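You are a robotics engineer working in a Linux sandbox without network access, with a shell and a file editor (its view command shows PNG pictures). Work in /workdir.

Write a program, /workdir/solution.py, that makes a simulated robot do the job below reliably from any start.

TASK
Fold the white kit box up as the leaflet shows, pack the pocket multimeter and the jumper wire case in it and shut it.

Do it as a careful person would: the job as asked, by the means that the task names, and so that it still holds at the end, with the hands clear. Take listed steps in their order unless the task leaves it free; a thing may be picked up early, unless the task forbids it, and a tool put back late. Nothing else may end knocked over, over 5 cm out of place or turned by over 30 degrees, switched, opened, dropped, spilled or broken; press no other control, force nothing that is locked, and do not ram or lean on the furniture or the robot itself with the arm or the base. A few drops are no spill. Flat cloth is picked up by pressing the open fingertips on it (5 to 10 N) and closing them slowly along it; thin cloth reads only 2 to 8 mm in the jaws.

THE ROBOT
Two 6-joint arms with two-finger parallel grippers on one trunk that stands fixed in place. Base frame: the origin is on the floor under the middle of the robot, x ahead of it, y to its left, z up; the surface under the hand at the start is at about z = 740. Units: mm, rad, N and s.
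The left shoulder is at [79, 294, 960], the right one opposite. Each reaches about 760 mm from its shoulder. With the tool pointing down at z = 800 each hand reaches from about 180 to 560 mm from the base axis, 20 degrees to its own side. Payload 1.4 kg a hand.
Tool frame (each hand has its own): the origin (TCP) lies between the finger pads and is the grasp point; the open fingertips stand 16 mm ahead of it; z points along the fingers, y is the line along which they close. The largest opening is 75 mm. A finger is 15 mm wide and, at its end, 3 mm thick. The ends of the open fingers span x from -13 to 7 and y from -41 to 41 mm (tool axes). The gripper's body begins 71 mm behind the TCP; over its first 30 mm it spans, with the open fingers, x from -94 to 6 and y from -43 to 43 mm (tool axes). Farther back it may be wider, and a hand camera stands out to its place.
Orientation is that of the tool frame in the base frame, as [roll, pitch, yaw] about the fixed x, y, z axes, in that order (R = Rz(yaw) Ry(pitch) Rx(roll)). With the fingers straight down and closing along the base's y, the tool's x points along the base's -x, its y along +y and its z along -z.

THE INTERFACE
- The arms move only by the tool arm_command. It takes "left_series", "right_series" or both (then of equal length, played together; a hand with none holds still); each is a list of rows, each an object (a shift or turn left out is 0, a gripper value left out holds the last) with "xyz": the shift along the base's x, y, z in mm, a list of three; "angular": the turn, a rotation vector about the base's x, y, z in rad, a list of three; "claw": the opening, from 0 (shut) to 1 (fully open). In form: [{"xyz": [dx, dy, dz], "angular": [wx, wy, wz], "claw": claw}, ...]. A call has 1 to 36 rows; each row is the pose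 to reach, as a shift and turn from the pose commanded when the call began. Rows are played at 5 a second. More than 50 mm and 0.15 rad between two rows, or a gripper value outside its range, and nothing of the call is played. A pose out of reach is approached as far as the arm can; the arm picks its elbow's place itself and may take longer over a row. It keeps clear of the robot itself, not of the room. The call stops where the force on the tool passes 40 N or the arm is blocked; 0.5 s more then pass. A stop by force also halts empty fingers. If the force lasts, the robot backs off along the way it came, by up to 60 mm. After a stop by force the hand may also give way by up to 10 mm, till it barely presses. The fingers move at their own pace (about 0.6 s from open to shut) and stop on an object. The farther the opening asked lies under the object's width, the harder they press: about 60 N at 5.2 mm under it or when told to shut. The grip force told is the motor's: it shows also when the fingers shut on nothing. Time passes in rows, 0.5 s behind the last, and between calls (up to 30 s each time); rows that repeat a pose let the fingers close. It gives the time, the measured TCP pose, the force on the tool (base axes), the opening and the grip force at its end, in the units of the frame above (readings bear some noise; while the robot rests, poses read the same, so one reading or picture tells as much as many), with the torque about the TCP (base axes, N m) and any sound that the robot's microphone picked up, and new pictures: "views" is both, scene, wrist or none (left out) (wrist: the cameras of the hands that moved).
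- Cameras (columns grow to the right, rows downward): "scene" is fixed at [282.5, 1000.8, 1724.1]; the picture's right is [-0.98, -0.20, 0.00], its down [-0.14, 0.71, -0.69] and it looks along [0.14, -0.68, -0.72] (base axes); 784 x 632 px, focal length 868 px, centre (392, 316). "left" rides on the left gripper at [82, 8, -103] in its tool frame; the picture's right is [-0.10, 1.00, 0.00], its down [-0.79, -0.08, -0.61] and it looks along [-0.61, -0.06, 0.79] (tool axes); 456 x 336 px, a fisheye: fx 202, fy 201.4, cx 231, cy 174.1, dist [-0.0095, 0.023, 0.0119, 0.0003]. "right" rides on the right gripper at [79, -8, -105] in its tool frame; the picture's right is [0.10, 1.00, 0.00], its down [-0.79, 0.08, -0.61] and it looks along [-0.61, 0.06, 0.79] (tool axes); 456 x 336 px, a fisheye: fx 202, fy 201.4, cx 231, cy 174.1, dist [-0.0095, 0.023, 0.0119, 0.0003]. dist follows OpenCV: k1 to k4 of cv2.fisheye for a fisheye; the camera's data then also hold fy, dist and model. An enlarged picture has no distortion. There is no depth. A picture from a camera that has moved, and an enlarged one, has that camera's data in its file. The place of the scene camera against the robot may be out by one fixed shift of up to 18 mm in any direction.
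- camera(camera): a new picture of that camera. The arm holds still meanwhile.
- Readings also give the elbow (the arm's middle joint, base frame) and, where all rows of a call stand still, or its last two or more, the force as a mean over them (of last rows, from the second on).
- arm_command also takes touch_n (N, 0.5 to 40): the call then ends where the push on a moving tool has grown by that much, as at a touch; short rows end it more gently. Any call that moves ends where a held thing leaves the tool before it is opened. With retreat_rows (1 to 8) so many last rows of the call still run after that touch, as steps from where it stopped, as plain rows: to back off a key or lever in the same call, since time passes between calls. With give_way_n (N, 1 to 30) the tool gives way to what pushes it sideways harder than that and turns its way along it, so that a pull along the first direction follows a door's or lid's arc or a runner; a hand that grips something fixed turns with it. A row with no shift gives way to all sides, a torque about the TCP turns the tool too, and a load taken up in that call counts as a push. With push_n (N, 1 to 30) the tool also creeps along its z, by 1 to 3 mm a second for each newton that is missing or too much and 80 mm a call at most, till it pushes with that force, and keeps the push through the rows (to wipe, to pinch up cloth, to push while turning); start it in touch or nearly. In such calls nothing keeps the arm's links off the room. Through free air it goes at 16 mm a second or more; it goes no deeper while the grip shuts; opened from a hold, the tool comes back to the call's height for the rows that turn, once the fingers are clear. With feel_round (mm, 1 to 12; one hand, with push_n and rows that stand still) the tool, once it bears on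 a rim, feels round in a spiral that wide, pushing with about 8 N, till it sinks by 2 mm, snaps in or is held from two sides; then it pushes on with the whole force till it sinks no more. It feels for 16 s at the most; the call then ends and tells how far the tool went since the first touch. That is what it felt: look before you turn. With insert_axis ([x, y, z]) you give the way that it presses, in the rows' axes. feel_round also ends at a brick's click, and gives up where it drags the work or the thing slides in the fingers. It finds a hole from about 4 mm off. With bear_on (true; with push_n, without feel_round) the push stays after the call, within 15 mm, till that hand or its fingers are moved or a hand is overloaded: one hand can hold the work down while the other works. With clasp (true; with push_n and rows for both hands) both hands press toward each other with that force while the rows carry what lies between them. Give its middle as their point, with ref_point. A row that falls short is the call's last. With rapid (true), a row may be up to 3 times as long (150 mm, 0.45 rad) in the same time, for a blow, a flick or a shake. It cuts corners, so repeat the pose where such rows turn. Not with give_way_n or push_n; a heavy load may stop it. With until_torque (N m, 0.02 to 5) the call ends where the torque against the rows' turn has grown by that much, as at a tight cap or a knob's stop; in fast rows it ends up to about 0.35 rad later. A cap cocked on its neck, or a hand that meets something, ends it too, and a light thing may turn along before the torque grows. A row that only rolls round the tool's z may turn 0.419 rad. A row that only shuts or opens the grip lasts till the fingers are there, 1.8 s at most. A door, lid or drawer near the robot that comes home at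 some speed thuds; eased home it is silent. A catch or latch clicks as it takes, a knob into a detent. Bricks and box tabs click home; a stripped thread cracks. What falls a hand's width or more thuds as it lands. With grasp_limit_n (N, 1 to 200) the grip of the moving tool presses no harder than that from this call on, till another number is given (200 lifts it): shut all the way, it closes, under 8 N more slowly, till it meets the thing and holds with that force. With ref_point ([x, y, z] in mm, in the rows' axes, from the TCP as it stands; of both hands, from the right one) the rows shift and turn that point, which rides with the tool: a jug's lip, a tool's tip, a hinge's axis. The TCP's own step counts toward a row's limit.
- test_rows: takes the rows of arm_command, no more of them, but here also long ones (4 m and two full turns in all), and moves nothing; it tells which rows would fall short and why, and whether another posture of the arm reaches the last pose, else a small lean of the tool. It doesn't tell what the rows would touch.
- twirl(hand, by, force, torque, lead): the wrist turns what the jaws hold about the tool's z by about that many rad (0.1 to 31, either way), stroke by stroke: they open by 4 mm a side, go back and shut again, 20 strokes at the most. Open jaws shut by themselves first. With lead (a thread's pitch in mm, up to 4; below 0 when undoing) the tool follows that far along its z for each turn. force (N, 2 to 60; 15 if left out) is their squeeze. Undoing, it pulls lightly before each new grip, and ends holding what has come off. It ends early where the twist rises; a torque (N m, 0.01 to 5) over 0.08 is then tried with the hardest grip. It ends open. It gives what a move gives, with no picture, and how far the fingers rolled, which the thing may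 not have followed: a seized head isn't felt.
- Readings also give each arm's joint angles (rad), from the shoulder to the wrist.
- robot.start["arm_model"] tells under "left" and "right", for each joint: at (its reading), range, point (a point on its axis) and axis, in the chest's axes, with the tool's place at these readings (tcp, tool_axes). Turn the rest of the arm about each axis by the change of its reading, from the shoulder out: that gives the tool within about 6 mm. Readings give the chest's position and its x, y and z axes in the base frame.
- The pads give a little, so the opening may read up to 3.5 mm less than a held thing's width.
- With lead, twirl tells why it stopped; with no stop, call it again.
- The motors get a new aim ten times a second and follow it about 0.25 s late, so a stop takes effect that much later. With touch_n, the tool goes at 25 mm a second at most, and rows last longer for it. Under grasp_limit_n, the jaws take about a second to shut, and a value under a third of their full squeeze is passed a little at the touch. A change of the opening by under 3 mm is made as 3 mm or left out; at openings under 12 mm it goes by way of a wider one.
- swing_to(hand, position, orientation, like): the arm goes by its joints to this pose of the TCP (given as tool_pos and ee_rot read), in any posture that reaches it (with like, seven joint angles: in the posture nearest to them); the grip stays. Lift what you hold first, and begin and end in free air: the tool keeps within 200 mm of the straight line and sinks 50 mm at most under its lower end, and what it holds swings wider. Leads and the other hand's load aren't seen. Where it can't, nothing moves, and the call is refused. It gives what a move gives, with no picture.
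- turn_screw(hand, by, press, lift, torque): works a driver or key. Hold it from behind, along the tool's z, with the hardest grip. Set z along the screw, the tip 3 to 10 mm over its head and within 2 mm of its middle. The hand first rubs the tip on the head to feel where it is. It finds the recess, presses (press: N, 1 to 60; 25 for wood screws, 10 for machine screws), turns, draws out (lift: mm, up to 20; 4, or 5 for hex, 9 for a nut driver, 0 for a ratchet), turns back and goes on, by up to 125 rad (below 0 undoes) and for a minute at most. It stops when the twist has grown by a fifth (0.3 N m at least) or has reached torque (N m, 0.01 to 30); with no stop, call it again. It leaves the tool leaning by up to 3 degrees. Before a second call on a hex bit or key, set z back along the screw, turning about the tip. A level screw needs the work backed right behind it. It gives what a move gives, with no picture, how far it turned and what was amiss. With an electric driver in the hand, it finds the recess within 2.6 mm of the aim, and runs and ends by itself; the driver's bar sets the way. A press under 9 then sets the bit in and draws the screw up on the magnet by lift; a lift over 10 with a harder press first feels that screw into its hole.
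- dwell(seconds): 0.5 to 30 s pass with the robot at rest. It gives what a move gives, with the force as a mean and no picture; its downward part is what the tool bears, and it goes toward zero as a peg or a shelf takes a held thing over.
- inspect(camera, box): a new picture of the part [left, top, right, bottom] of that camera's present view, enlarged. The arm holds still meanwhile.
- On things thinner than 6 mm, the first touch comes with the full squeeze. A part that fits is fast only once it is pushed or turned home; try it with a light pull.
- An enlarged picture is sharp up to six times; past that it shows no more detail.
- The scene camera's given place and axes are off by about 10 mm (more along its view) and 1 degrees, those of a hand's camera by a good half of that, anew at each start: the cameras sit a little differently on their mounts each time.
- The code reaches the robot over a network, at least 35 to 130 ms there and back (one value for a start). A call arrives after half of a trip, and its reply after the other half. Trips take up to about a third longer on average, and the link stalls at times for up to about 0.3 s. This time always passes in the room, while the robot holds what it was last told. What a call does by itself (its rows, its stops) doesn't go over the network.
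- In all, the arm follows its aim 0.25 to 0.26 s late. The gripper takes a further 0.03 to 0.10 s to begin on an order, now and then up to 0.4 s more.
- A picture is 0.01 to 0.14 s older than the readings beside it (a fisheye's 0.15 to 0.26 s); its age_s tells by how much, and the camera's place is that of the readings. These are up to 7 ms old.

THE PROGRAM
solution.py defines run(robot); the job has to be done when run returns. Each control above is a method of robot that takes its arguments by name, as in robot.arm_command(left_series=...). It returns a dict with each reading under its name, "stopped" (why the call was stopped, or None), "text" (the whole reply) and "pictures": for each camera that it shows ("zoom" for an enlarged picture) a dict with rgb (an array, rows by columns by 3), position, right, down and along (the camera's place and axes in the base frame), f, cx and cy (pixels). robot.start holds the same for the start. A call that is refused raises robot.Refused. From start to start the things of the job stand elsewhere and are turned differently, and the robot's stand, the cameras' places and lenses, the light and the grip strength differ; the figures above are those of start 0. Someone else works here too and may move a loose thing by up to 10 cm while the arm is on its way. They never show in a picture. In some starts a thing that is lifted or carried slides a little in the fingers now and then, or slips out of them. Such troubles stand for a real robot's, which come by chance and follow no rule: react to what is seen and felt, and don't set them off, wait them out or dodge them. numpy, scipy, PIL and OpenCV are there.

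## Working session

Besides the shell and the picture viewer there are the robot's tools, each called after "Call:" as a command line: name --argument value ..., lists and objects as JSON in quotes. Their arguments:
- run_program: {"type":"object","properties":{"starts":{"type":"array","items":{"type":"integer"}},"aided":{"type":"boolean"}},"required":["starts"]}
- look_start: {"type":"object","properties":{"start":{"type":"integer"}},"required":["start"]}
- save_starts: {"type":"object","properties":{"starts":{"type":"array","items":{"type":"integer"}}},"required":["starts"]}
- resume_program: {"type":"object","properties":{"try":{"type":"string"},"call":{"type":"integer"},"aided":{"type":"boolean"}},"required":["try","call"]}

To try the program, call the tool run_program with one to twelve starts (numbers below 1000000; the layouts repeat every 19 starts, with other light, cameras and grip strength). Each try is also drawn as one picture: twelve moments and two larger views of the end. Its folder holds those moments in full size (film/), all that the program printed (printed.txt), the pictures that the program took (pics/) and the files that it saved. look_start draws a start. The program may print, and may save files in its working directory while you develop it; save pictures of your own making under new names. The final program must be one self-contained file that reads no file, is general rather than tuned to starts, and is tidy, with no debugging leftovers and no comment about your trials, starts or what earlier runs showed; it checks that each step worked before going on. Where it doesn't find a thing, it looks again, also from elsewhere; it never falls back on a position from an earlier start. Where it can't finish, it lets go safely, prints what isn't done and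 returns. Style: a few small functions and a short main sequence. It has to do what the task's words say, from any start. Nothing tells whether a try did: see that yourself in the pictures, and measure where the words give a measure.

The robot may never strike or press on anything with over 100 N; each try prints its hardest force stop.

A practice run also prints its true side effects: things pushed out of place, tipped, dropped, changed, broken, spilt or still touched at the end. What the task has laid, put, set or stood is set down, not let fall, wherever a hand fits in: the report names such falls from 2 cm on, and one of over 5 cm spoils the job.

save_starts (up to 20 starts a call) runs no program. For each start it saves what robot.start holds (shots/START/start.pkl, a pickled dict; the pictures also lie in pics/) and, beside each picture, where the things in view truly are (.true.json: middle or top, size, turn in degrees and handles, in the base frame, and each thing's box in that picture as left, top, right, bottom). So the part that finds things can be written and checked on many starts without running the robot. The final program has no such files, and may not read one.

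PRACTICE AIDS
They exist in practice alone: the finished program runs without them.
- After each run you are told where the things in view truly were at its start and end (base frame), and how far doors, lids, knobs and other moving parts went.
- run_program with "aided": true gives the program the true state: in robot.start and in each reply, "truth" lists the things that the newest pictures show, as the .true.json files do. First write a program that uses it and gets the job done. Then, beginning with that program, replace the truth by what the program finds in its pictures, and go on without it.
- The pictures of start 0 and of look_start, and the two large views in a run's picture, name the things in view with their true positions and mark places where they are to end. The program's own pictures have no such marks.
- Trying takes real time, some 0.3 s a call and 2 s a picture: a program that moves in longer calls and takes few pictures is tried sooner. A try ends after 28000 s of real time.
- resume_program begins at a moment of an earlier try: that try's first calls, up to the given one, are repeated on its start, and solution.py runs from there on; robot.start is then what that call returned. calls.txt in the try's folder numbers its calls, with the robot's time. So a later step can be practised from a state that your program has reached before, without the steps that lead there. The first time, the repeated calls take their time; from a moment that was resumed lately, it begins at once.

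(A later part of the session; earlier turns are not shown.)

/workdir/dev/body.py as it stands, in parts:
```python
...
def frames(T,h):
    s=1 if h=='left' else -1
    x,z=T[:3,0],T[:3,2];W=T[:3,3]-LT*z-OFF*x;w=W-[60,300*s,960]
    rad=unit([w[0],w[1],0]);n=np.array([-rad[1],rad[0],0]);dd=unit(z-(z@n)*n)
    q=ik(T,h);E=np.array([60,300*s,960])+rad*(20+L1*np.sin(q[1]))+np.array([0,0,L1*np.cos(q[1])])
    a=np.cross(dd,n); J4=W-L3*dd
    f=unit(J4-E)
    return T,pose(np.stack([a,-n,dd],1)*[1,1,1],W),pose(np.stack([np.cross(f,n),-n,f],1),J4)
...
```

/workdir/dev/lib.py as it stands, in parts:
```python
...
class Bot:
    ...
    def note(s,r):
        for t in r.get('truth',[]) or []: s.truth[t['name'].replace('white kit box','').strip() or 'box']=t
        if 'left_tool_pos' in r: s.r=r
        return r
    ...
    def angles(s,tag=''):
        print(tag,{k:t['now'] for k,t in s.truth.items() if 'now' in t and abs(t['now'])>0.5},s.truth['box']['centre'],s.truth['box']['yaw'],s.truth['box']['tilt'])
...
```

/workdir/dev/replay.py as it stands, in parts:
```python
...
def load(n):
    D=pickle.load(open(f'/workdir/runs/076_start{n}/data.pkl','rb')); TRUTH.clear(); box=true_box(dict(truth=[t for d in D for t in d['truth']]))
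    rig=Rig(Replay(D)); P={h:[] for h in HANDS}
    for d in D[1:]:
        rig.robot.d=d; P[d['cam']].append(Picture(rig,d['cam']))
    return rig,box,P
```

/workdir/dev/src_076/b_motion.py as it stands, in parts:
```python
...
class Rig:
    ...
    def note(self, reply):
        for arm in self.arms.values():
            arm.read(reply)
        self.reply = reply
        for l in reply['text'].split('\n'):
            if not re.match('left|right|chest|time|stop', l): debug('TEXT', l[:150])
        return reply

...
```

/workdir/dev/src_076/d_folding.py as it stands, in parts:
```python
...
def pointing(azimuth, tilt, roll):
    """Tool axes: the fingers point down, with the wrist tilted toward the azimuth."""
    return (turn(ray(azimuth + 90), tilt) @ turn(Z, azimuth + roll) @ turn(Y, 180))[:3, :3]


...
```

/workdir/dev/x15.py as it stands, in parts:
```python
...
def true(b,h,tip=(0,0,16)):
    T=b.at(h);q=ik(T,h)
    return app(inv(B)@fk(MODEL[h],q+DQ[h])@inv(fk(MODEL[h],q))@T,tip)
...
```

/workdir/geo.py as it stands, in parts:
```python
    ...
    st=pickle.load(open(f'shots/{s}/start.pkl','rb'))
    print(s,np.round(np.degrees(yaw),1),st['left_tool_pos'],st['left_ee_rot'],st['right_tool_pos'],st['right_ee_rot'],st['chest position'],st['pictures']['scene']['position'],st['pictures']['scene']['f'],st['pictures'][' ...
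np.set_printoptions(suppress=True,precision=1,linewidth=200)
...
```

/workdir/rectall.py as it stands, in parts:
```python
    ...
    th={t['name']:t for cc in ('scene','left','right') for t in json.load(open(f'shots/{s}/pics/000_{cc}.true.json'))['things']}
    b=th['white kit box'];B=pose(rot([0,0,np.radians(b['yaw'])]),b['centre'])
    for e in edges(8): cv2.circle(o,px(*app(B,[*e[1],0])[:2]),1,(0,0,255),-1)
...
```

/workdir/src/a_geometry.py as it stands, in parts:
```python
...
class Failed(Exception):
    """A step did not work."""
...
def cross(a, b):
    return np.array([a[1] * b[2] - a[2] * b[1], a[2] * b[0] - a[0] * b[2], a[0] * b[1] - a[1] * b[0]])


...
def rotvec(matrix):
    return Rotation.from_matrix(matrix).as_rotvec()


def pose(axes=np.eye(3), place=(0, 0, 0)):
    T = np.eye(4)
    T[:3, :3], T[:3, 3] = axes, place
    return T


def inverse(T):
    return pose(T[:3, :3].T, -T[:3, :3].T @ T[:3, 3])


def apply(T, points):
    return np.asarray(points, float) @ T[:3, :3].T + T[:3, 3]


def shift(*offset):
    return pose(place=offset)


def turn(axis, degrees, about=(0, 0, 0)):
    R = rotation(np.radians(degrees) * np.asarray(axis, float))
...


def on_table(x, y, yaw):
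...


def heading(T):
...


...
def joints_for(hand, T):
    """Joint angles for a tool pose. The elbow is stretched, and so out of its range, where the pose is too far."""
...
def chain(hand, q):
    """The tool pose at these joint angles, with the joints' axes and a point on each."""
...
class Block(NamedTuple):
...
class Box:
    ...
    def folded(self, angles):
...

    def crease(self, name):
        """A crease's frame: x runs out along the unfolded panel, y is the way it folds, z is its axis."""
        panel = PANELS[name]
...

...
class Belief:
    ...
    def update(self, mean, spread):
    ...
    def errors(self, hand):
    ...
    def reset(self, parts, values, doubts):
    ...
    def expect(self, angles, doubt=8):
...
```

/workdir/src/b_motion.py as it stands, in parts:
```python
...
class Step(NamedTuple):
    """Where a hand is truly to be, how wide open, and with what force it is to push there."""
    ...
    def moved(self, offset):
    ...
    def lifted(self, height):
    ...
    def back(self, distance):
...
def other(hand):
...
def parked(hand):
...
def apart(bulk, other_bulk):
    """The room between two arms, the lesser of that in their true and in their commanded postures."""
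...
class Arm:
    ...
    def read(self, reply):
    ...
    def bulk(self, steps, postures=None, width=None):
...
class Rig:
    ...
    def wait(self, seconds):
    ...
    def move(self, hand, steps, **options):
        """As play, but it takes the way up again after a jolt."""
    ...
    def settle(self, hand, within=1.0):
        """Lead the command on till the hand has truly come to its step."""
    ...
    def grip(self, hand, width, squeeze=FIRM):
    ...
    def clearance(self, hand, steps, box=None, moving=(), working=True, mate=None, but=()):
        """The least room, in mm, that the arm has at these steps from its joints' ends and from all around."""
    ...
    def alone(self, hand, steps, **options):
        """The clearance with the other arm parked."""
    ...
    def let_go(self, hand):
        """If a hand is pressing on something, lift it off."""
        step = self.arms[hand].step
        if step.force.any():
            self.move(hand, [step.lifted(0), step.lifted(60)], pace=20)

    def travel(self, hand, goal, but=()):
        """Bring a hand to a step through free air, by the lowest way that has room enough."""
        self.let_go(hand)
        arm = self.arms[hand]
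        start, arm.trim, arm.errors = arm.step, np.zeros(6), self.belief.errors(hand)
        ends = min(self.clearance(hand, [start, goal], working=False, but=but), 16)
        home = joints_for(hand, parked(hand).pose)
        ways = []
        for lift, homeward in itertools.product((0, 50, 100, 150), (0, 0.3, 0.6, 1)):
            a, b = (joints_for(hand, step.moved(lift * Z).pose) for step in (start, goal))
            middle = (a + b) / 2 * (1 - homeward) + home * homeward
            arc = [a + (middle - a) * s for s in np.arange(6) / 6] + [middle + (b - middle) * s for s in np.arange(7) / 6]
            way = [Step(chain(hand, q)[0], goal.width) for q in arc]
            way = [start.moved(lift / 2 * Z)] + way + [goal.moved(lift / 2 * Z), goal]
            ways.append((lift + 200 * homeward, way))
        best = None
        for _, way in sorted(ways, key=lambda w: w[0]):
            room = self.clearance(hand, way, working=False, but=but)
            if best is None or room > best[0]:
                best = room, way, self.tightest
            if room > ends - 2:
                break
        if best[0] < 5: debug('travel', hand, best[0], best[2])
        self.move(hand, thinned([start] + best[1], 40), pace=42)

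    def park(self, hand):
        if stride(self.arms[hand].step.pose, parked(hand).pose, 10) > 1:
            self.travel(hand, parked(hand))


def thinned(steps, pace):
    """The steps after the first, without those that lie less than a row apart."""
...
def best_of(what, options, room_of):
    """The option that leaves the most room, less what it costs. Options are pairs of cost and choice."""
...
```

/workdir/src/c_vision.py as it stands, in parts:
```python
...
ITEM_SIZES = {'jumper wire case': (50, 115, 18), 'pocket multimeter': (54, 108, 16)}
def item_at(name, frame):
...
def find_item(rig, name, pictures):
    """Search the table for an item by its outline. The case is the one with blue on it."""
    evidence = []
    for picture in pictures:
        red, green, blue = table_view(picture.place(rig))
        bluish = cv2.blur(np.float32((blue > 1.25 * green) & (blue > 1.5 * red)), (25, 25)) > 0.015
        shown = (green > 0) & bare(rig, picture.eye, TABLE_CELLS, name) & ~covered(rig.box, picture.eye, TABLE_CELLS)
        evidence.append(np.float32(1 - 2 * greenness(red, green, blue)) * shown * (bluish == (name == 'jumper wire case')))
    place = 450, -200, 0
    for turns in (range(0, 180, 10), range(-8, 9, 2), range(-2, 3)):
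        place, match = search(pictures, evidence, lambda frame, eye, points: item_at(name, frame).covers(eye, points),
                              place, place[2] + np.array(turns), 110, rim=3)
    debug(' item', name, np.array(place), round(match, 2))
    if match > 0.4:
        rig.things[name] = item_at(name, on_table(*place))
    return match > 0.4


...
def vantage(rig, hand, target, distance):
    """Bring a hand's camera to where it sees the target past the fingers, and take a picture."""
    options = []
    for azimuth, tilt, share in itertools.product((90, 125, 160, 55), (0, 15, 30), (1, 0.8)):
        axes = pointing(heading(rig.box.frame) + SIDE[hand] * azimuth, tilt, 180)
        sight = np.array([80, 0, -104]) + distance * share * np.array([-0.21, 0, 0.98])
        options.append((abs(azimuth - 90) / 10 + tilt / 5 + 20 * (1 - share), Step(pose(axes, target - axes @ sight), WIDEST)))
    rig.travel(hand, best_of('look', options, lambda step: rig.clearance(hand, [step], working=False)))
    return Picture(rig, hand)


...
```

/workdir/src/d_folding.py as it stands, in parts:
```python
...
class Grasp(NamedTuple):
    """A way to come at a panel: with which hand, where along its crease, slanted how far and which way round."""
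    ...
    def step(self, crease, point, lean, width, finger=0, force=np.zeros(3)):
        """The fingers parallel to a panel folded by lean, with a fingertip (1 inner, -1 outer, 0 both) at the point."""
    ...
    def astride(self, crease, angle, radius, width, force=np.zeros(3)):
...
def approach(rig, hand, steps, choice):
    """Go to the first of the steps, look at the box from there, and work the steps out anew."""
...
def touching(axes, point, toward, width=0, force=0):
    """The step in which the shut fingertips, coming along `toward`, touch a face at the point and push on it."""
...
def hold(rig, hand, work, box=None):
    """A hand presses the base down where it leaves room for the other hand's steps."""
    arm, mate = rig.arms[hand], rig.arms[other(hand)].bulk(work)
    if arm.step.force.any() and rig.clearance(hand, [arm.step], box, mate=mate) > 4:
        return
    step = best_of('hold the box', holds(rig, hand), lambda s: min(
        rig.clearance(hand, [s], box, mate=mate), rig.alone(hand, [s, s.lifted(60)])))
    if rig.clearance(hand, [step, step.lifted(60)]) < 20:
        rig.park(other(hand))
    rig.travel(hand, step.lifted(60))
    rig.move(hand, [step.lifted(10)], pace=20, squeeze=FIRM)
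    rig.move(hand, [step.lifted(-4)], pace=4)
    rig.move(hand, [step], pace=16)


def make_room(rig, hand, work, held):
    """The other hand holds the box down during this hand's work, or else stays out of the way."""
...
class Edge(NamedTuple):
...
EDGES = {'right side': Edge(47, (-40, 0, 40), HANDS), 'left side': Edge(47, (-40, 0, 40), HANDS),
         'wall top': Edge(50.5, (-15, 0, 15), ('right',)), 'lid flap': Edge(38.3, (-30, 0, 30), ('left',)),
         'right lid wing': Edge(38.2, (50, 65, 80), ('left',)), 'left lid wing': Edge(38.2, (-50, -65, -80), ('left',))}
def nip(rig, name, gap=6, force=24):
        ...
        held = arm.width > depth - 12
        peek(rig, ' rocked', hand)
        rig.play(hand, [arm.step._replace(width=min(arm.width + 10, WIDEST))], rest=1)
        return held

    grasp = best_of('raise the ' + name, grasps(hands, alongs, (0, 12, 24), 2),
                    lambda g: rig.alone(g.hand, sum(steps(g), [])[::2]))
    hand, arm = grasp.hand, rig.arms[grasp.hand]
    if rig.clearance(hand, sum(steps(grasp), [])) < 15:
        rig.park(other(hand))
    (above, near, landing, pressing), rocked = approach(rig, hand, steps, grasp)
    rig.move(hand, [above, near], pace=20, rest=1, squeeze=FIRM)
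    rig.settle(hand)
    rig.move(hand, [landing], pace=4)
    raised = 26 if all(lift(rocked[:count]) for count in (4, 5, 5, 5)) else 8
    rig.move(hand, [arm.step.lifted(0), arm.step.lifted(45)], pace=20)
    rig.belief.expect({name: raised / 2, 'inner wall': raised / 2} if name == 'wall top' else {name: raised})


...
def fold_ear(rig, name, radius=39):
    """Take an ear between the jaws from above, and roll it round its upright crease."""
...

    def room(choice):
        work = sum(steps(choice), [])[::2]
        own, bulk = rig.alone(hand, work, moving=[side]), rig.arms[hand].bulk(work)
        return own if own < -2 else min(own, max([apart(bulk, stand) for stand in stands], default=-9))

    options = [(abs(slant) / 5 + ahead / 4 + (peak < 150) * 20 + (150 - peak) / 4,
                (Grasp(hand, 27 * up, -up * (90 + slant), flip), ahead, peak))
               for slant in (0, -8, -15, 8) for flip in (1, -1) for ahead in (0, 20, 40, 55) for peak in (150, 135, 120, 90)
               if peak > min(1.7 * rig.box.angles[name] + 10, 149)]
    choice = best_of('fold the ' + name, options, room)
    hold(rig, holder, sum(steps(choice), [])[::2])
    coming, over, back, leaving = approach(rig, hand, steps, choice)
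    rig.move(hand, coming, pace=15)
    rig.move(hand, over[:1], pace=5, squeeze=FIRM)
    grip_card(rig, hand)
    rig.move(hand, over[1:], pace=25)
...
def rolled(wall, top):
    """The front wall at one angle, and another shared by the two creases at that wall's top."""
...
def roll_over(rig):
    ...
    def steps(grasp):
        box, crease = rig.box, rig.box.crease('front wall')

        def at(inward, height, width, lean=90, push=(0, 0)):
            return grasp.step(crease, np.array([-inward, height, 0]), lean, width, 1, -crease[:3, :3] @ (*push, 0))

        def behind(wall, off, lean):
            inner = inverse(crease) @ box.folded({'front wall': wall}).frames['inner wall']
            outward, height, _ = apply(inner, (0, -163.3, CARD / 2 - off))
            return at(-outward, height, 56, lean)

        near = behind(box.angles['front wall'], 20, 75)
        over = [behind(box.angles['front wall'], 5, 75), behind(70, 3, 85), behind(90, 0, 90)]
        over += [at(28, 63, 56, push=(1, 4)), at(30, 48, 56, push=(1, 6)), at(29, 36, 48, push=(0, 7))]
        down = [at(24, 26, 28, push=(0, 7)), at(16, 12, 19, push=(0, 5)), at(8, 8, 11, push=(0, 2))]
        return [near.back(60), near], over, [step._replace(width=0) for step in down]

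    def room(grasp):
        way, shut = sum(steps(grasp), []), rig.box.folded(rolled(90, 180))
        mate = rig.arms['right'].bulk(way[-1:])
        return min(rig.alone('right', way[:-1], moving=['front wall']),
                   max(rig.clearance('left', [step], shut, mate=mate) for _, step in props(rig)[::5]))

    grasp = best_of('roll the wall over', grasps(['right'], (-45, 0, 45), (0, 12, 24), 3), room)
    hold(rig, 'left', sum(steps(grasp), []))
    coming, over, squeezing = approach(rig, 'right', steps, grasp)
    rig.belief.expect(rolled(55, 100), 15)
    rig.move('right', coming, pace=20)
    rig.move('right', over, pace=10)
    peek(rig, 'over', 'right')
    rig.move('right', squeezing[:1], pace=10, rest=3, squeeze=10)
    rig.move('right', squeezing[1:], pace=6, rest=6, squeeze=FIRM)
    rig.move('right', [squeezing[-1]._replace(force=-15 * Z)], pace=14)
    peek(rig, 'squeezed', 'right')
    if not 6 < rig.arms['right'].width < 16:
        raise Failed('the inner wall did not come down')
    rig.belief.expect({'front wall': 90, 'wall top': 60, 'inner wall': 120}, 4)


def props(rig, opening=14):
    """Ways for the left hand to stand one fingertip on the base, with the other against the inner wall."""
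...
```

```bash
cd /workdir; python - <<'E'
s=open('src/d_folding.py').read()
s=s.replace("near = behind(box.angles['front wall'], 20, 75)","near = behind(box.angles['front wall'], 24, 75)").replace("[behind(box.angles['front wall'], 5, 75), behind(70, 3, 85), behind(90, 0, 90)]","[behind(box.angles['front wall'], 10, 75), behind(70, 9, 85), behind(90, 6, 90)]")
open('src/d_folding.py','w').write(s)
s=open('src/c_vision.py').read()
s=s.replace('''    place = 450, -200, 0
    for turns in (range(0, 180, 10), range(-8, 9, 2), range(-2, 3)):''','''    last = rig.things[name].frame if name in rig.things else on_table(450, -200, 0)
    place = *last[:2, 3], heading(last)
    for turns in (range(-90, 90, 10), range(-8, 9, 2), range(-2, 3)):''')
open('src/c_vision.py','w').write(s)
E
cat > src/e_packing.py <<'E'


# ---------------------------------------------------------------- packing and shutting

SLOTS = {'pocket multimeter': (42, 8, CARD), 'jumper wire case': (-42, 8, CARD)}


def taking(frame, flip, tilt, along):
    """The step in which the open jaws stand astride a thing's width, tilted along its length."""
    axes = (frame @ turn(X, tilt) @ turn(Z, 90 * flip) @ turn(Y, 180))[:3, :3]
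    return Step(pose(axes, apply(frame, (0, along, 4 + abs(tilt) / 8)) - axes @ TIP), WIDEST)


def transfer(rig, name, goals, rise):
    """Pick an item up and set it down at one of the goals, which are pairs of cost and frame."""
    arm, width = rig.arms['right'], ITEM_SIZES[name][0]

    def steps(choice):
        return [taking(frame, *choice[1:]) for frame in (rig.things[name].frame, choice[0])]

    def room(choice):
        take, put = steps(choice)
        return rig.clearance('right', [take, take.back(70), put.lifted(rise), put._replace(width=width + 10)], but=[name])

    options = [(cost + abs(tilt) / 4 + abs(along) / 4, (goal, flip, tilt, along * -np.sign(tilt))) for cost, goal in goals
               for flip in (1, -1) for tilt in (0, 15, -15, 30, -30, 45, -45, 55, -55) for along in (0, 25)]
    choice = best_of('carry the ' + name, options, room)
    hover = steps(choice)[0].back(70)
    rig.travel('right', hover)
    if not find_item(rig, name, [Picture(rig, 'right')]) or room(choice) < -2:
        raise Failed(f'the {name} is not where it was')
    take, put = steps(choice)
    rig.move('right', [take.back(70), take.back(30)], pace=20, squeeze=FIRM)
    rig.settle('right', 1.5)
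    rig.move('right', [take], pace=8)
    if abs(rig.grip('right', 0, 30) - width) > 5:
        raise Failed(f'the jaws missed the {name}')
    arm.trim *= 0
    take, put = take._replace(width=0), put._replace(width=0)
    a, b = (joints_for('right', step.lifted(rise).pose) for step in (take, put))
    rig.move('right', [Step(chain('right', a + (b - a) * s)[0], 0) for s in np.linspace(0, 1, 8)], pace=25)
    peek(rig, 'carried', 'right')
    rig.move('right', [put.lifted(12)], pace=15)
    rig.settle('right', 1.5)
    rig.move('right', [put.lifted(-2)._replace(force=-2 * Z)], pace=4)
    peek(rig, 'down', 'right')
    rig.grip('right', width + 10)
    rig.things[name] = item_at(name, choice[0])
    rig.move('right', [put._replace(width=width + 10).back(70)], pace=20)


def pack(rig, name):
    rig.park('left')
    transfer(rig, name, [(0, rig.box.frame @ shift(*SLOTS[name]) @ turn(Z, yaw)) for yaw in (0, 180)], 70)


def pushing(box, axes, wall, lid, radius):
    """The step in which a finger's back bears on the lid from behind."""
    frame = box.folded({'back wall': wall, 'lid': lid}).frames['lid']
    if wall + lid >= 90:
        return touching(axes, apply(frame, (0, 128.7 + radius, 0)), frame[:3, 2])
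    corner = apply(frame, (0, 283, 0))
    return touching(axes, corner - (153 - radius) * Z + 3 * box.frame[:3, 1], -box.frame[:3, 1])


def horn_at(box, tilt, roll, x, depth=8):
    """The step in which the shut fingers lie over the front wall's inner edge, as a ramp for the flap."""
    axes = pointing(heading(box.frame) - 90, tilt, roll)
    under = np.array([-1.5, -np.sign(axes[2, 1]) * (3.2 + depth * 0.22), 16 - depth])
    return Step(pose(axes, apply(box.frame, (x, -73.9, 51.5)) - axes @ under), 0)


def shut_lid(rig, name):
    """The left hand swings the lid over and presses it down, while the right one guides its flap in."""
    def horning(choice):
        horn, outward = horn_at(rig.box, *choice), -6 * rig.box.frame[:3, 1]
        return [horn.moved(30 * Z - outward), horn.moved(-outward)], [horn._replace(force=-2 * Z), horn.back(40)]

    def closing(choice):
        box, (roll, lean) = rig.box, choice
        wall, lid = box.angles['back wall'], box.angles[name]

        def at(wall, lid):
            share = np.clip((wall + lid - 100) / 50, 0, 1)
            return pushing(box, pointing(heading(box.frame) + 90, lean * share, roll), wall, lid, 125 - 20 * share)

        first = at(wall, lid).moved(22 * box.frame[:3, 1])
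        up = [at(angle, lid) for angle in np.linspace(wall, 90, 5)]
        return [first.lifted(50), first], up + [at(90, angle) for angle in np.linspace(lid, 68, 8)], [at(90, 78), at(90, 90)]

    def room(choice):
        horn, (coming, over, down) = horning(choice[0])[1], closing(choice[1])
        return min(rig.clearance('left', (coming + over)[::2] + down, moving=['back wall'], mate=rig.arms['right'].bulk(horn)),
                   rig.alone('right', horn))

    options = [(tilt - 30 + abs(x) / 8 + (lean - 25) / 3, ((tilt, flip, x), (roll, lean))) for tilt, flip, x, roll, lean
               in itertools.product((30, 35), (90, -90), (0, -25, 25), (90, -90), (25, 35))]
    choice = best_of('shut the lid', options, room)
    coming, (horn, withdrawn) = approach(rig, 'right', horning, choice[0])
    rig.move('right', coming, pace=8, squeeze=FIRM)
    rig.settle('right')
    rig.move('right', [horn], pace=3)
    peek(rig, 'horn', 'right')
    coming, over, (almost, shut) = approach(rig, 'left', closing, choice[1])
    ahead = -rig.box.frame[:3, 1]
    rig.move('left', coming, pace=15, squeeze=FIRM)
    rig.move('left', over, pace=12)
    peek(rig, 'over', 'left')
    for force in (2, 5, 8, 12):
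        rig.move('left', [almost._replace(force=force * (ahead / 4 - Z))], pace=8, rest=2)
    peek(rig, 'pressed', 'left')
    rig.move('left', [shut._replace(force=8 * (ahead / 3 - Z))], pace=8)
    rig.move('right', [withdrawn], pace=5)
    peek(rig, 'out', 'left')
    rig.park('right')
    rig.move('left', [shut._replace(force=12 * (ahead / 3 - Z))], pace=8)
    rig.wait(6)
    rig.move('left', [shut], pace=10)
    rig.move('left', [shut.lifted(12)], pace=4)
    rig.move('left', [shut.lifted(90)], pace=10)
    rig.belief.expect({'back wall': 88, name: 93}, 3)
E
cat > dev/aid.py <<'E'
# development harness: builds the namespace from src/*.py and compares with the truth where it is given
import glob,pickle,os,json,time,sys
for f in sorted(glob.glob('/workdir/src/*.py')): exec(compile(open(f).read(),f,'exec'))
np.set_printoptions(suppress=True,precision=1,linewidth=200)
RIG=[None]; QUIET=[' ']; PEEK=[True]; FITS=[]
def fmt(a):
    if isinstance(a,(float,np.floating)): return round(float(a),1)
    if isinstance(a,tuple): return tuple(fmt(x) for x in a)
    if isinstance(a,dict): return {k:fmt(v) for k,v in a.items()}
    return a
def debug(*a):
    line=' '.join(str(fmt(x)) for x in a)
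    if line[0] not in QUIET: print(line,flush=True)
    if LOGFILE[0]: open(LOGFILE[0],'a').write(line+'\n')
LOGFILE=[None]
def describe(o):
    if isinstance(o,np.ndarray) and o.shape==(4,4): return f'@{o[0,3]:.0f},{o[1,3]:.0f},{heading(o):.0f}'
    if isinstance(o,Step): return f"z{np.round(o.pose[:3,2],2).tolist()} x{np.round(o.pose[:3,0],2).tolist()}".replace(' ','')
    if isinstance(o,tuple): return ' '.join(str(describe(x)) for x in o)
    return fmt(o)
TRUTH={}; HIDE=[]
def true_box(reply):
    new={t['name'].replace('white kit box','').strip() or 'base':t for t in reply.get('truth') or []}
    TRUTH.update(new)
    if 'base' not in TRUTH: return None
    ang={k:t['now'] for k,t in TRUTH.items() if 'now' in t}
    b=TRUTH['base']; x0=np.r_[b['centre'][:2],b['yaw']]
    flat=Box(pose(),ang)
    loc=[];tgt=[]
    for k,t in new.items():
        if 'pivot' in t:
            a=flat.crease(k); loc.append((a[:3,3],a[:3,2])); tgt.append(t['pivot'])
    def res(x):
        B=on_table(*x); out=[x[:2]-x0[:2],[(x[2]-x0[2])*.7]]
        for (p,a),t in zip(loc,tgt): out.append(np.cross(apply(B,p)-t,B[:3,:3]@a))
        return np.concatenate(out)
    return Box(on_table(*least_squares(res,x0).x),ang)
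SHORT=lambda k:''.join(w[0] for w in k.split())+('' if k!='lid flap' else 'p')
LONG={SHORT(k):k for k in PANELS}
def place_of(box): return f"{box.frame[0,3]:.0f},{box.frame[1,3]:.0f},{heading(box.frame):.1f}"
def show(box): return place_of(box)+' '+' '.join(f'{SHORT(k)}={v:.0f}' for k,v in box.angles.items() if abs(v)>1)
def off(rig,box):
    "truth where it differs from the belief"
    if box is None: return ''
    d=inverse(rig.box.frame)@box.frame
    return f"| d{d[0,3]:.0f},{d[1,3]:.0f},{heading(d):.1f} "+(f"z{TRUTH['base']['centre'][2]} " if TRUTH['base']['centre'][2]>742 else '')+' '.join(f'{SHORT(k)}={v:.0f}' for k,v in box.angles.items() if abs(v-rig.box.angles[k])>2.5)
def debug_reply(rig,reply):
    rig.reply=reply
    for l in reply['text'].split('\n'):
        if not re.match('left|right|chest|time|stop',l): debug('TEXT',l[:150])
def debug_fit(picture,pixels,fitting,surprise):
    FITS.append(f'{fitting.sum()}/{len(fitting)}s{surprise:.0f}')
    if LOGFILE[0] and hasattr(picture,'number'):
        im=cv2.resize(picture.rgb,None,fx=2,fy=2).astype('u1')[...,::-1].copy()
        for p,f in zip(pixels,fitting): cv2.circle(im,tuple(np.int32((2*p+.5)*8)),10,(255,0,0) if f else (0,0,255),-1,cv2.LINE_AA,3)
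        cv2.imwrite(f'fit{picture.number:03d}.jpg',im)
def fits():
    s=' '.join(FITS); FITS.clear(); return s
def debug_look(rig,picture): debug(' look',picture.number,fits(),show(rig.box),off(rig,rig.seen))
_init=Picture.__init__
def _picture(self,rig,hand):
    robot=rig.robot
    class Spy:
        def camera(s,**k):
            r=robot.camera(**k); rig.seen=true_box(r); return r
        def dwell(s,**k): return robot.dwell(**k)
    rig.robot=Spy()
    try: _init(self,rig,hand)
    finally: rig.robot=robot
    rig.shots=self.number=getattr(rig,'shots',0)+1
Picture.__init__=_picture
def peek(rig,tag,hand):
    box=true_box(rig.robot.camera(camera=hand)) if PEEK[0] and TRUTH and tag[0]!=' ' else None
    a=rig.arms[hand]; B=inverse(rig.box.frame); e=B[:3,:3]@(a.pose[:3,3]-a.step.pose[:3,3]); de=np.degrees(B[:3,:3]@rotvec(a.pose[:3,:3]@a.step.pose[:3,:3].T))
    s=f"{hand[0]} {apply(B@a.pose,(5,a.width/2,16))}{apply(B@a.pose,(5,-a.width/2,16))} e{e}{de} w{a.width} F{np.round(rig.reply[hand+'_contact_force']).astype(int)}"
    debug(f" [{rig.reply['time_s']}]",tag,' '.join(s.split()),off(rig,box))
def key(r): return '/workdir/dev/states/'+'_'.join(f'{v:.1f}' for v in [r['time_s'],*r['left_tool_pos'],*r['right_tool_pos'],*r['left_ee_rot'][:0]])+'.pkl'
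def nums(f): return np.array(os.path.basename(f)[:-4].split('_'),float)
def dump(rig):
    D={k:v for k,v in vars(rig).items() if k not in('robot','arms','belief','things','seen','reply')}
    return D,{h:{**vars(a),'step':tuple(a.step)} for h,a in rig.arms.items()},(rig.belief.mean,rig.belief.spread),{k:tuple(b) for k,b in rig.things.items()},TRUTH
def restore(rig,S):
    vars(rig).update(S[0]); rig.belief.update(*S[2]); rig.things={k:Block(*b) for k,b in S[3].items()}; TRUTH.update(S[4])
    for h,a in S[1].items(): vars(rig.arms[h]).update(a); rig.arms[h].step=Step(*a['step'])
def debug_done(rig,what):
    "a checkpoint"
    debug(f"[{rig.reply['time_s']}] #{getattr(rig,'shots',0)}",what,fits(),'>',*[f'{SHORT(k)}={v:.0f}' for k,v in rig.box.angles.items() if abs(v-LAST.get(k,0))>2.5],place_of(rig.box),off(rig,getattr(rig,'seen',None)))
    LAST.update(rig.box.angles)
    if LOGFILE[0]: pickle.dump(dump(rig),open(key(rig.reply),'wb'))
LAST={}
def begin(robot):
    rig=Rig(robot); RIG[0]=rig; rig.reply=robot.start; LOGFILE[0]='log.txt'
    if robot.start['time_s']>0:
        near=[f for f in sorted(glob.glob('/workdir/dev/states/*.pkl'),key=os.path.getmtime) if (np.abs(nums(f)-nums(key(robot.start)))<[1.5]+[.6]*6).all()]
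        restore(rig,pickle.load(open(near[-1],'rb'))); LAST.update(rig.box.angles)
    return rig
E
rm dev/states/*; cat > dev/fake.py <<'E'
# offline stand-in for the robot: follows commands exactly, takes no pictures
exec(open('/workdir/dev/aid.py').read())
START=pickle.load(open('/workdir/shots/15/start.pkl','rb'))
class Fake:
    def __init__(s): s.start=START; s.r={**START,'text':'time'}; s.rows=0; s.calls=0; s.limit=0; s.item=2
    def arm_command(s,**k):
        s.calls+=1; s.limit=k.get('grasp_limit_n',s.limit)
        for h in HANDS:
            if h+'_series' in k:
                r=k[h+'_series'][-1]; s.rows+=len(k[h+'_series'])
                s.r[h+'_tool_pos']=np.array(s.r[h+'_tool_pos'])+r['xyz']
                s.r[h+'_ee_rot']=(Rotation.from_rotvec(r['angular'])*Rotation.from_euler('xyz',s.r[h+'_ee_rot'])).as_euler('xyz')
                s.r[h+'_gripper_width']=max({12:45,30:52}.get(s.limit,6.5),r['claw']*75)
        return {**s.r,'text':'heard: click' if s.r['left_gripper_width']==22 else 'time'}
    def dwell(s,**k): return s.r
PEEK[0]=False
def debug_reply(rig,reply): rig.reply=reply
def look(rig,hand): pass
def Picture(rig,hand): pass
def find_item(*a): return True
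def overview(rig,names=()): vantage(rig,rig.worker,apply(rig.box.frame,(0,0.7*np.mean([np.mean(PANELS[n].outline,0)[1] for n in names] or [60]),0)),330)
def fake_rig(x,y,yaw):
    rig=Rig(Fake()); RIG[0]=rig; rig.belief.reset(PLACE_PART,(x,y,yaw),1); rig.park('left'); rig.park('right'); return rig
E
cat > dev/map.py <<'E'
exec(open('/workdir/dev/fake.py').read())
QUIET+=list('ptST'); ROOMS=[]; TRAV=[]
def debug(*a):
    if a[0]=='plan': ROOMS.append((a[3],a[1],a[4]))
    if a[0]=='travel': ROOMS.append((a[2]+4,'travel',a[3]))
SEQ=[(nip,'right side'),(bend,'right side',153,27),(nip,'left side'),(bend,'left side',153,27),(fold_ear,'right front ear'),(fold_ear,'left front ear'),(nip,'wall top'),(raise_front,'front wall'),(lock_front,'front wall'),
(fold_ear,'left back ear'),(fold_ear,'right back ear'),(nip,'right lid wing'),(bend,'right lid wing',158,8),(nip,'left lid wing'),(bend,'left lid wing',158,8),(nip,'lid flap'),(bend_flap,'lid flap'),(raise_lid,'back wall'),(pack,'pocket multimeter'),(pack,'jumper wire case'),(shut_lid,'lid')]
AFTER=[{'right side':26},{'right side':89,'right front ear':-15,'right back ear':-15},{'left side':26},{'left side':89,'left front ear':-15,'left back ear':-15},{'right front ear':88},{'left front ear':88},rolled(0,26),rolled(50,24),rolled(89,180),{'left back ear':88},{'right back ear':88},{'right lid wing':26},{'right lid wing':95},{'left lid wing':26},{'left lid wing':95},{'lid flap':26},{'lid flap':76},{'back wall':24},{},{},{}]
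def one(p):
    rig=fake_rig(*p); out=[]; why=[]
    for (f,*a),after in zip(SEQ,AFTER):
        ROOMS.clear()
        if f is pack: rig.things[a[0]]=item_at(a[0],on_table(380,-280,60))
        try: f(rig,*a); overview(rig,list(after)[:1])
        except Failed as e:
            ROOMS.append((-9,str(e),'')); rig.park('left'); rig.park('right')
        rig.belief.expect(after); m=min(ROOMS); out.append('X' if m[0]<-2 else 'o' if m[0]<3 else str(int(m[0])) if m[0]<10 else '.')
        if m[0]<3: why.append(f'{m[1]}:{m[2]}')
    o=''.join(out); return p,o[:4]+' '+o[4:6]+' '+o[6:9]+' '+o[9:11]+' '+o[11:17]+' '+o[17:],why,rig.robot.calls,rig.robot.rows
if __name__=='__main__':
    from multiprocessing import Pool
    P=eval(sys.argv[1])
    for p,o,why,c,r in Pool(2).imap(one,P): print(p,o,*(why[:4]+[c,r] if len(sys.argv)>2 else []),flush=True)
E
time OMP_NUM_THREADS=1 python dev/map.py "[(395,70,0),(360,95,0)]" v
```

```text
(395, 70, 0) .X.. .. ..X .. ..X... ..X. bend the right side:strain no room to prop the inner wall: travel:arm look:joints 322 3216
(360, 95, 0) ..48 .. ..X .. ..X... ..X. prop the inner wall:arm raise the left lid wing:stand look:joints 316 3128
real	0m14.149s
user	0m26.011s
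sys	0m0.206s
```

```bash
cd /workdir; sed -i "s/'right side',153,27/'right side',153,16/; s/'left side',153,27/'left side',153,16/" dev/map.py; cat > dev/t2.py <<'E'
exec(open('/workdir/dev/map.py').read().split("if __name__")[0])
_d=debug
def debug(*a):
    _d(*a)
    if a[0] in('plan','travel'): print(*[fmt(x) for x in a])
one(eval(sys.argv[1]))
E
python dev/t2.py "(395,70,0)" | cut -c1-110 | grep -v "plan look.* [12][0-9]\.[0-9] [a-z]*$"
```

```text
plan raise the right side left -40 0 -1 25.9 joints
plan look z[-0.0,-0.26,-0.97]x[0.0,0.97,-0.26] 50.0 joints
plan bend the right side left 0 25 -1 32.8 strain
plan look z[-0.0,-0.26,-0.97]x[0.0,0.97,-0.26] 50.0 joints
plan raise the left side left 0 0 1 25.1 stand
plan look z[-0.0,-0.26,-0.97]x[0.0,0.97,-0.26] 50.0 joints
plan bend the left side left 40 0 1 26.1 joints
plan look z[-0.0,-0.26,-0.97]x[0.0,0.97,-0.26] 50.0 joints
plan fold the right front ear right -27.0 82.0 1 0 135 26.4 joints
plan hold the box z[0.0,-0.57,-0.82]x[-1.0,-0.0,-0.0] 20.9 right back ear
plan look z[0.0,0.26,-0.97]x[-0.0,-0.97,-0.26] 45.1 joints
plan fold the left front ear right 27.0 -90.0 1 40 150 28.4 joints
plan look z[0.0,0.26,-0.97]x[-0.0,-0.97,-0.26] 45.1 joints
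plan raise the wall top right 15 -12 1 23.6 left front ear
plan look z[0.0,0.26,-0.97]x[-0.0,-0.97,-0.26] 44.7 joints
plan raise the front wall right 0 0 1 35.1 joints
plan look z[0.0,0.26,-0.97]x[-0.0,-0.97,-0.26] 44.7 joints
plan roll the wall over right 0 0 1 12.0 arm
plan prop the inner wall 46 -2.5 arm
plan fold the left back ear left -27.0 90.0 -1 20 150 31.0 joints
plan hold the box z[0.0,0.57,-0.82]x[-0.82,-0.47,-0.33] 13.8 right side
plan fold the right back ear left 27.0 -90.0 -1 0 150 33.9 joints
plan hold the box z[0.29,0.5,-0.82]x[0.47,-0.82,-0.33] 15.0 strain
plan look z[-0.0,-0.26,-0.97]x[0.0,0.97,-0.26] 33.9 arm
plan raise the right lid wing left 65 0 -1 49.1 strain
plan bend the right lid wing left 65 0 -1 44.6 strain
plan raise the left lid wing left -65 0 1 20.1 stand
travel right -7.8 arm
plan look z[-0.0,-0.0,-1.0]x[0.0,1.0,-0.0] 31.6 joints
plan bend the left lid wing left -65 0 -1 40.3 strain
plan hold the box z[0.0,0.71,-0.71]x[-1.0,0.0,-0.0] 29.9 strain
plan look z[-0.0,-0.0,-1.0]x[0.0,1.0,-0.0] 31.6 joints
plan raise the lid flap left 0 0 -1 36.9 right lid wing
plan look z[-0.0,-0.0,-1.0]x[0.0,1.0,-0.0] 37.3 joints
plan bend the flap left 0 0 -1 40.5 right lid wing
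plan look z[-0.0,-0.0,-1.0]x[0.0,1.0,-0.0] 37.3 joints
plan raise the lid right lid wing left 60 38 1 12.7 joints
plan hold the box z[-0.0,0.57,-0.82]x[0.82,-0.47,-0.33] 17.7 strain
plan look z[-0.0,-0.26,-0.97]x[0.0,0.97,-0.26] 48.6 joints
plan carry the pocket multimeter @437,78,180 -1 -30 0 19.0 right side
plan carry the jumper wire case @353,78,180 -1 0 0 12.8 pocket multimeter
plan look z[-0.29,-0.41,-0.87]x[0.5,0.71,-0.5] -15.0 joints
plan shut the lid 30 90 0 -90 25 23.6 jumper wire case
```

```bash
cd /workdir; python - <<'E'
s=open('src/b_motion.py').read()
a=s.index("    def travel(self"); b=s.index("    def park(self")
s=s[:a]+'''    def way_to(self, hand, goal):
        """The lowest way through free air that has room enough, or else the one with the most, and that room."""
        start = self.arms[hand].step
        ends = min(self.clearance(hand, [start, goal], working=False), 16)
        home, best = joints_for(hand, parked(hand).pose), (None, -np.inf)
        for lift, homeward in sorted(itertools.product((0, 50, 100, 150), (0, 0.3, 0.6, 1)), key=lambda w: w[0] + 200 * w[1]):
            a, b = (joints_for(hand, step.moved(lift * Z).pose) for step in (start, goal))
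            middle = (a + b) / 2 * (1 - homeward) + home * homeward
            arc = [*np.linspace(a, middle, 6, endpoint=False), *np.linspace(middle, b, 7)]
            way = [Step(chain(hand, q)[0], goal.width) for q in arc]
            way = [start.moved(lift / 2 * Z)] + way + [goal.moved(lift / 2 * Z), goal]
            best = max(best, (way, self.clearance(hand, way, working=False)), key=lambda pair: pair[1])
            if best[1] > ends - 2:
                break
        return thinned([start] + best[0], 40), best[1]

    def travel(self, hand, goal, first=True):
        """Bring a hand to a step through free air. If the other arm is idle and in the way, it is parked first."""
        self.let_go(hand)
        arm = self.arms[hand]
        arm.trim, arm.errors = np.zeros(6), self.belief.errors(hand)
        way, room = self.way_to(hand, goal)
        if first and self.idle(other(hand)) and self.alone(hand, way, working=False) > room + 3 and room < 12:
            self.travel(other(hand), parked(other(hand)), first=False)
            way, room = self.way_to(hand, goal)
        debug_travel(self, hand, way, room)
        self.move(hand, way, pace=42)

    def idle(self, hand):
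        return not self.arms[hand].step.force.any()

'''+s[b:]
open('src/b_motion.py','w').write(s)
s=open('src/c_vision.py').read()
s=s.replace("""    rig.travel(hand, best_of('look', options, lambda step: rig.clearance(hand, [step], working=False)))
""","""    room = rig.alone if rig.idle(other(hand)) else rig.clearance
    rig.travel(hand, best_of('look', options, lambda step: room(hand, [step], working=False)))
""")
s=s.replace("            rig.park(other(hand))\n            rig.travel(hand, Step(pose(pointing(*way)","            rig.park(other(hand))\n            rig.travel(hand, Step(pose(pointing(*way)")
open('src/c_vision.py','w').write(s)
s=open('src/d_folding.py').read()
s=s.replace("""    if rig.clearance(hand, sum(steps(grasp), [])) < 15:
        rig.park(other(hand))
""","""    make_room(rig, hand, sum(steps(grasp), [])[::2], len(hands) == 1)
""")
s=s.replace("""    if rig.clearance(hand, [step, step.lifted(60)]) < 20:
        rig.park(other(hand))
""","""    if rig.clearance(hand, [step.lifted(30), step]) < min(rig.alone(hand, [step]), 20):
        rig.park(other(hand))
""")
s=s.replace("""    if arm.step.force.any() and rig""","""    if not rig.idle(hand) and rig""")
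s=s.replace("""        return [near.back(60), near], over, [step._replace(width=0) for step in down]
""","""        down = [step._replace(width=0) for step in down]
        return [near.back(60), near], over, down, [down[-1]._replace(force=-15 * Z)]
""")
s=s.replace("min(rig.alone('right', way[:-1], moving=['front wall']),","min(rig.alone('right', way[:-2], moving=['front wall']),")
s=s.replace("coming, over, squeezing = approach","coming, over, squeezing, holding = approach").replace("[squeezing[-1]._replace(force=-15 * Z)], pace=14","holding, pace=14")
s=s.replace("""max(rig.clearance('left', [step], shut, mate=mate) for _, step in props(rig)[::5]))""","""max(rig.clearance('left', [step.lifted(4), step], shut, mate=mate) for _, step in props(rig)[::5]))""")
open('src/d_folding.py','w').write(s)
s=open('src/e_packing.py').read()
s=s.replace("    rig.travel('right', hover)\n","    rig.worker = 'right'\n    rig.travel('right', hover)\n")
open('src/e_packing.py','w').write(s)
E
cat >> dev/aid.py <<'E'
def debug_travel(rig,hand,way,room):
    if room<4: rig.clearance(hand,way,working=False); debug('travel',hand,room,rig.tightest)
E
python - <<'E'
s=open('/workdir/dev/map.py').read()
s=s.replace("(fold_ear,'right front ear'),(fold_ear,'left front ear')","(ear,'right front ear'),(ear,'left front ear')").replace("(fold_ear,'left back ear'),(fold_ear,'right back ear')","(ear,'left back ear'),(ear,'right back ear')")
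s=s.replace("SEQ=","""def ear(rig,name):
    for _ in range(3):
        if rig.box.angles[name]<84: fold_ear(rig,name)
SEQ=""")
open('/workdir/dev/map.py','w').write(s)
E
time OMP_NUM_THREADS=1 python dev/map.py "[(x,y,0) for x in (340,370,400,430) for y in (0,40,80,120,160)]" v | cut -c1-200
```

```text
(340, 0, 0) ..XX .. ..X 97 ..Xo.. .... raise the left side:stand bend the left side:stand no room to roll the wall over: raise the left lid wing:joints 269 2574
(340, 40, 0) ..oX .. ..X 9. ..Xo.. .... raise the left side:stand bend the left side:stand no room to roll the wall over: raise the left lid wing:stand 292 2833
(340, 80, 0) ..oX .. ..o 9. ..Xo.. .... raise the left side:stand bend the left side:stand prop the inner wall:arm raise the left lid wing:stand 314 2984
(340, 120, 0) ..XX .. ..3 99 ..Xo.. .... travel:joints bend the left side:stand raise the left lid wing:stand bend the left lid wing:stand 314 3021
(340, 160, 0) ..XX X9 ..4 7. ..Xo.. .... travel:joints bend the left side:stand fold the right front ear:joints raise the left lid wing:joints 321 3048
(370, 0, 0) .... .. ..6 .. ..X... .... travel:arm 350 3201
(370, 40, 0) .... .. ..6 .. ..X... 7... travel:arm 348 3262
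(370, 80, 0) .... .. ..o .. ..o... .... prop the inner wall:arm raise the left lid wing:stand 348 3304
(370, 120, 0) .... X. ..o .. ..o... .... fold the right front ear:joints prop the inner wall:arm raise the left lid wing:stand 347 3318
(370, 160, 0) .... X. ..o .. ..5... .... fold the right front ear:joints travel:arm 345 3318
(400, 0, 0) .... .. ..6 .. ...... .... 344 3140
(400, 40, 0) .... .. ..6 .. ...... 7... 340 3121
(400, 80, 0) .... X. ..6 .. ..X... .... fold the right front ear:joints travel:arm 359 3374
(400, 120, 0) .... X. ..6 .. ..o... .... fold the right front ear:joints travel:arm 349 3362
(400, 160, 0) .... X. ..6 7. ...... .... fold the right front ear:joints 324 3065
(430, 0, 0) XX.. .. ..6 7. ...... 7..o raise the right side:joints bend the right side:joints shut the lid:jumper wire case 304 2872
(430, 40, 0) .... X. ..6 .. ...... 7... fold the right front ear:joints 352 3290
(430, 80, 0) .... X. ..6 .. ...... .... fold the right front ear:joints 344 3250
(430, 120, 0) .... X. ..7 6. ...... .... fold the right front ear:joints 324 3098
(430, 160, 0) .... X. ..X .. ..X... .... fold the right front ear:joints travel:joints travel:arm 336 3261
real	2m26.434s
user	4m37.667s
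sys	0m0.143s
```

```bash
cd /workdir; python - <<'E'
import json
for n in range(19):
    T={t['name']:t for t in json.load(open(f'shots/{n}/pics/000_scene.true.json'))['things']}
    f=lambda k:(tuple(int(v) for v in T[k]['centre'][:2])+(int(T[k]['yaw']),)) if k in T else None
    print(n,f('white kit box'),f('pocket multimeter'),f('jumper wire case'))
E
cat > dev/t2.py <<'E'
exec(open('/workdir/dev/fake.py').read())
rig=fake_rig(400,110,0); rig.belief.expect({'right side':89,'left side':89,'right front ear':-15})
np.set_printoptions(precision=2)
for slant in (0,-15,-25):
 for flip in (1,-1):
  for a in (-15,30,75,110,150):
    cr=rig.box.crease('right front ear'); up=np.sign(cr[2,2]); s=Grasp('right',27*up,-up*(90+slant),flip).astride(cr,a,39,0)
    q=joints_for('right',s.pose); m=np.minimum(q-JOINT_RANGE[:,0],JOINT_RANGE[:,1]-q); print(f'{a}:j{m.argmin()}={m.min():.2f}',end='  ')
  print(slant,flip)
E
python dev/t2.py
```

```text
0 (355, 145, 22) (308, -149, 38) (461, -93, -78)
1 (266, 37, -2) (323, -246, -104) (484, -216, -145)
2 (298, 143, 2) (252, -182, -140) (410, -170, -52)
3 (498, 268, -15) (415, -128, -148) (549, -12, 157)
4 (493, 102, 22) (454, -315, 154) (720, -138, 144)
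5 (305, 24, 3) (419, -316, -54) (489, -167, -86)
6 (284, 235, 7) (552, -140, 7) (320, -125, -85)
7 (277, 149, 8) (248, -201, -151) (556, -142, 11)
8 (370, 169, -31) (262, -174, -84) (541, -139, 62)
9 (429, -24, -28) (461, -344, -59) (648, -174, 82)
10 (316, 71, 11) (384, -183, -14) (508, -180, -176)
11 (464, 100, 12) (320, -214, 155) (519, -261, -142)
12 (396, 5, -17) (362, -304, 4) (537, -260, -156)
13 (428, 15, -30) (447, -311, 134) (578, -216, 90)
14 (322, 163, 22) (340, -173, 18) (517, -74, -178)
15 (408, 105, 5) (339, -268, -165) (467, -211, 131)
16 (308, -52, 7) (347, -291, -169) (559, -181, 60)
17 (331, 142, 9) (457, -237, 149) (509, -82, -50)
18 (392, 61, 28) (352, -264, -126) (526, -334, 82)
-15:j2=-0.21  30:j2=-0.21  75:j2=-0.21  110:j2=-0.21  150:j2=-0.21  0 1
-15:j2=0.07  30:j5=-0.62  75:j5=-0.64  110:j5=0.04  150:j2=-0.21  0 -1
-15:j2=-0.15  30:j2=0.55  75:j2=0.56  110:j2=0.21  150:j2=-0.21  -15 1
-15:j5=0.32  30:j5=-0.59  75:j5=-0.61  110:j5=0.11  150:j2=-0.21  -15 -1
-15:j2=0.22  30:j2=0.90  75:j2=0.91  110:j2=0.50  150:j2=-0.21  -25 1
-15:j5=0.37  30:j5=-0.59  75:j5=-0.60  110:j5=0.15  150:j2=-0.21  -25 -1
```

```bash
cd /workdir; sed -i "s/for slant in (0, -8, -15, 8) for flip/for slant in (0, -8, 8, -15, 15, -22) for flip/" src/d_folding.py; cat > dev/t2.py <<'E'
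exec(open('/workdir/dev/map.py').read().split("if __name__")[0])
_d=debug; L=[]
def debug(*a):
    _d(*a)
    if a[0] in('plan','travel'): L.append(' '.join(str(fmt(x)) for x in a))
    if a[0]=='travel': print('\n'.join(L[-4:])); print([(h,a.step.pose[:3,3],a.step.force) for h,a in RIG[0].arms.items()])
print(one(eval(sys.argv[1])))
E
python dev/t2.py "(400,80,0)" | cut -c1-210
```

```text
plan look z[-0.0,-0.0,-1.0]x[0.0,1.0,-0.0] 24.4 arm
plan raise the left lid wing left -65 0 -1 23.0 stand
plan hold the box z[0.0,0.71,-0.71]x[-1.0,0.0,-0.0] 30.4 strain
travel left -7.8 arm
[('left', array([400. , 195.1, 959.4]), array([0., 0., 0.])), ('right', array([350.5, 127. , 819.2]), array([0., 0., 0.]))]
((400, 80, 0), '.... X. ..6 .. ..X... ....', ['fold the right front ear:joints', 'travel:arm'], 359, 3374)
```

```bash
cd /workdir; python - <<'E'
s=open('src/b_motion.py').read()
s=s.replace('''        if step.force.any():
            self.move(hand, [step.lifted(0), step.lifted(60)], pace=20)
''','''        if step.force.any():
            self.give_way(other(hand), [step.lifted(60)])
            self.move(hand, [step.lifted(0), step.lifted(60)], pace=20)

    def give_way(self, hand, steps):
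        """Park a hand if it is idle and in the way of the other one's steps. Returns whether it was."""
        in_way = self.idle(hand) and apart(self.arms[other(hand)].bulk(steps), self.arms[hand].bulk([self.arms[hand].step])) < 12
        if in_way:
            self.move(hand, self.way_to(hand, parked(hand))[0], pace=42)
        return in_way
''')
a=s.index("    def travel(self"); b=s.index("    def idle(self")
s=s[:a]+'''    def travel(self, hand, goal):
        """Bring a hand to a step through free air."""
        self.let_go(hand)
        arm = self.arms[hand]
        arm.trim, arm.errors = np.zeros(6), self.belief.errors(hand)
        way, room = self.way_to(hand, goal)
        if self.give_way(other(hand), way):
            way, room = self.way_to(hand, goal)
        debug_travel(self, hand, way, room)
        self.move(hand, way, pace=42)

'''+s[b:]
open('src/b_motion.py','w').write(s)
s=open('src/d_folding.py').read()
s=s.replace("""    if rig.clearance(hand, [step.lifted(30), step]) < min(rig.alone(hand, [step]), 20):
        rig.park(other(hand))
""","""    rig.give_way(other(hand), [step.lifted(30), step])
""")
open('src/d_folding.py','w').write(s)
E
sed -i "s/    if a\[0\]=='travel': print.*/    if 'right front' in L[-1] or a[0]=='travel': print(L[-1])/; s/    if a\[0\] in('plan','travel'): L/    if 1: L/" dev/t2.py; python dev/t2.py "(400,80,0)" | cut -c1-210;  python dev/t2.py "(370,120,0)" | cut -c1-210
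```

```text
plan fold the right front ear right -27.0 75.0 1 0 120 25.0 joints
plan fold the right front ear right -27.0 68.0 1 0 135 14.1 joints
plan fold the right front ear right -27.0 90.0 1 0 150 -32.5 joints
((400, 80, 0), '.... X. ..6 .. ...... ....', ['fold the right front ear:joints'], 359, 3374)
plan fold the right front ear right -27.0 75.0 1 0 120 39.5 joints
plan fold the right front ear right -27.0 90.0 1 0 150 -32.5 joints
((370, 120, 0), '.... X. ..o .. ..o... ....', ['fold the right front ear:joints', 'prop the inner wall:arm', 'raise the left lid wing:stand'], 346, 3317)
```

```bash
cd /workdir; OMP_NUM_THREADS=1 python dev/map.py "[(380,50,0),(380,70,0),(380,50,5),(380,50,-5),(380,80,-5),(400,50,-10),(400,80,-10),(365,50,0),(365,50,-5),(420,40,-5),(410,40,-12),(380,20,0)]" v | cut -c1-200
```

```text
(380, 50, 0) .... .. ..6 .. ...... .... 347 3288
(380, 70, 0) .... .. ..o .. ..8... 6... prop the inner wall:arm 347 3275
(380, 50, 5) .... .. ..6 7. ..o... .... raise the left lid wing:stand 333 2959
(380, 50, -5) .... .. ..o .. ...... .... prop the inner wall:right side 348 3385
(380, 80, -5) ..o. .. ..4 .. ...... .... travel:joints 346 3402
(400, 50, -10) .... .. ..6 .. ...... .... 346 3319
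(400, 80, -10) .... .. ..6 .. ...... .... 346 3375
(365, 50, 0) ..6. .. ..6 .. ..o... .... raise the left lid wing:stand 347 3286
(365, 50, -5) ..o. .. ..o .. ...... .... travel:joints prop the inner wall:arm 340 3216
(420, 40, -5) o... .. ..6 .. .9.... 7... raise the right side:joints 347 3364
(410, 40, -12) .... .. ..6 .. .X.... .... bend the right lid wing:joints 333 3175
(380, 20, 0) .... .. ..6 .. ...... 7... 347 3244
```

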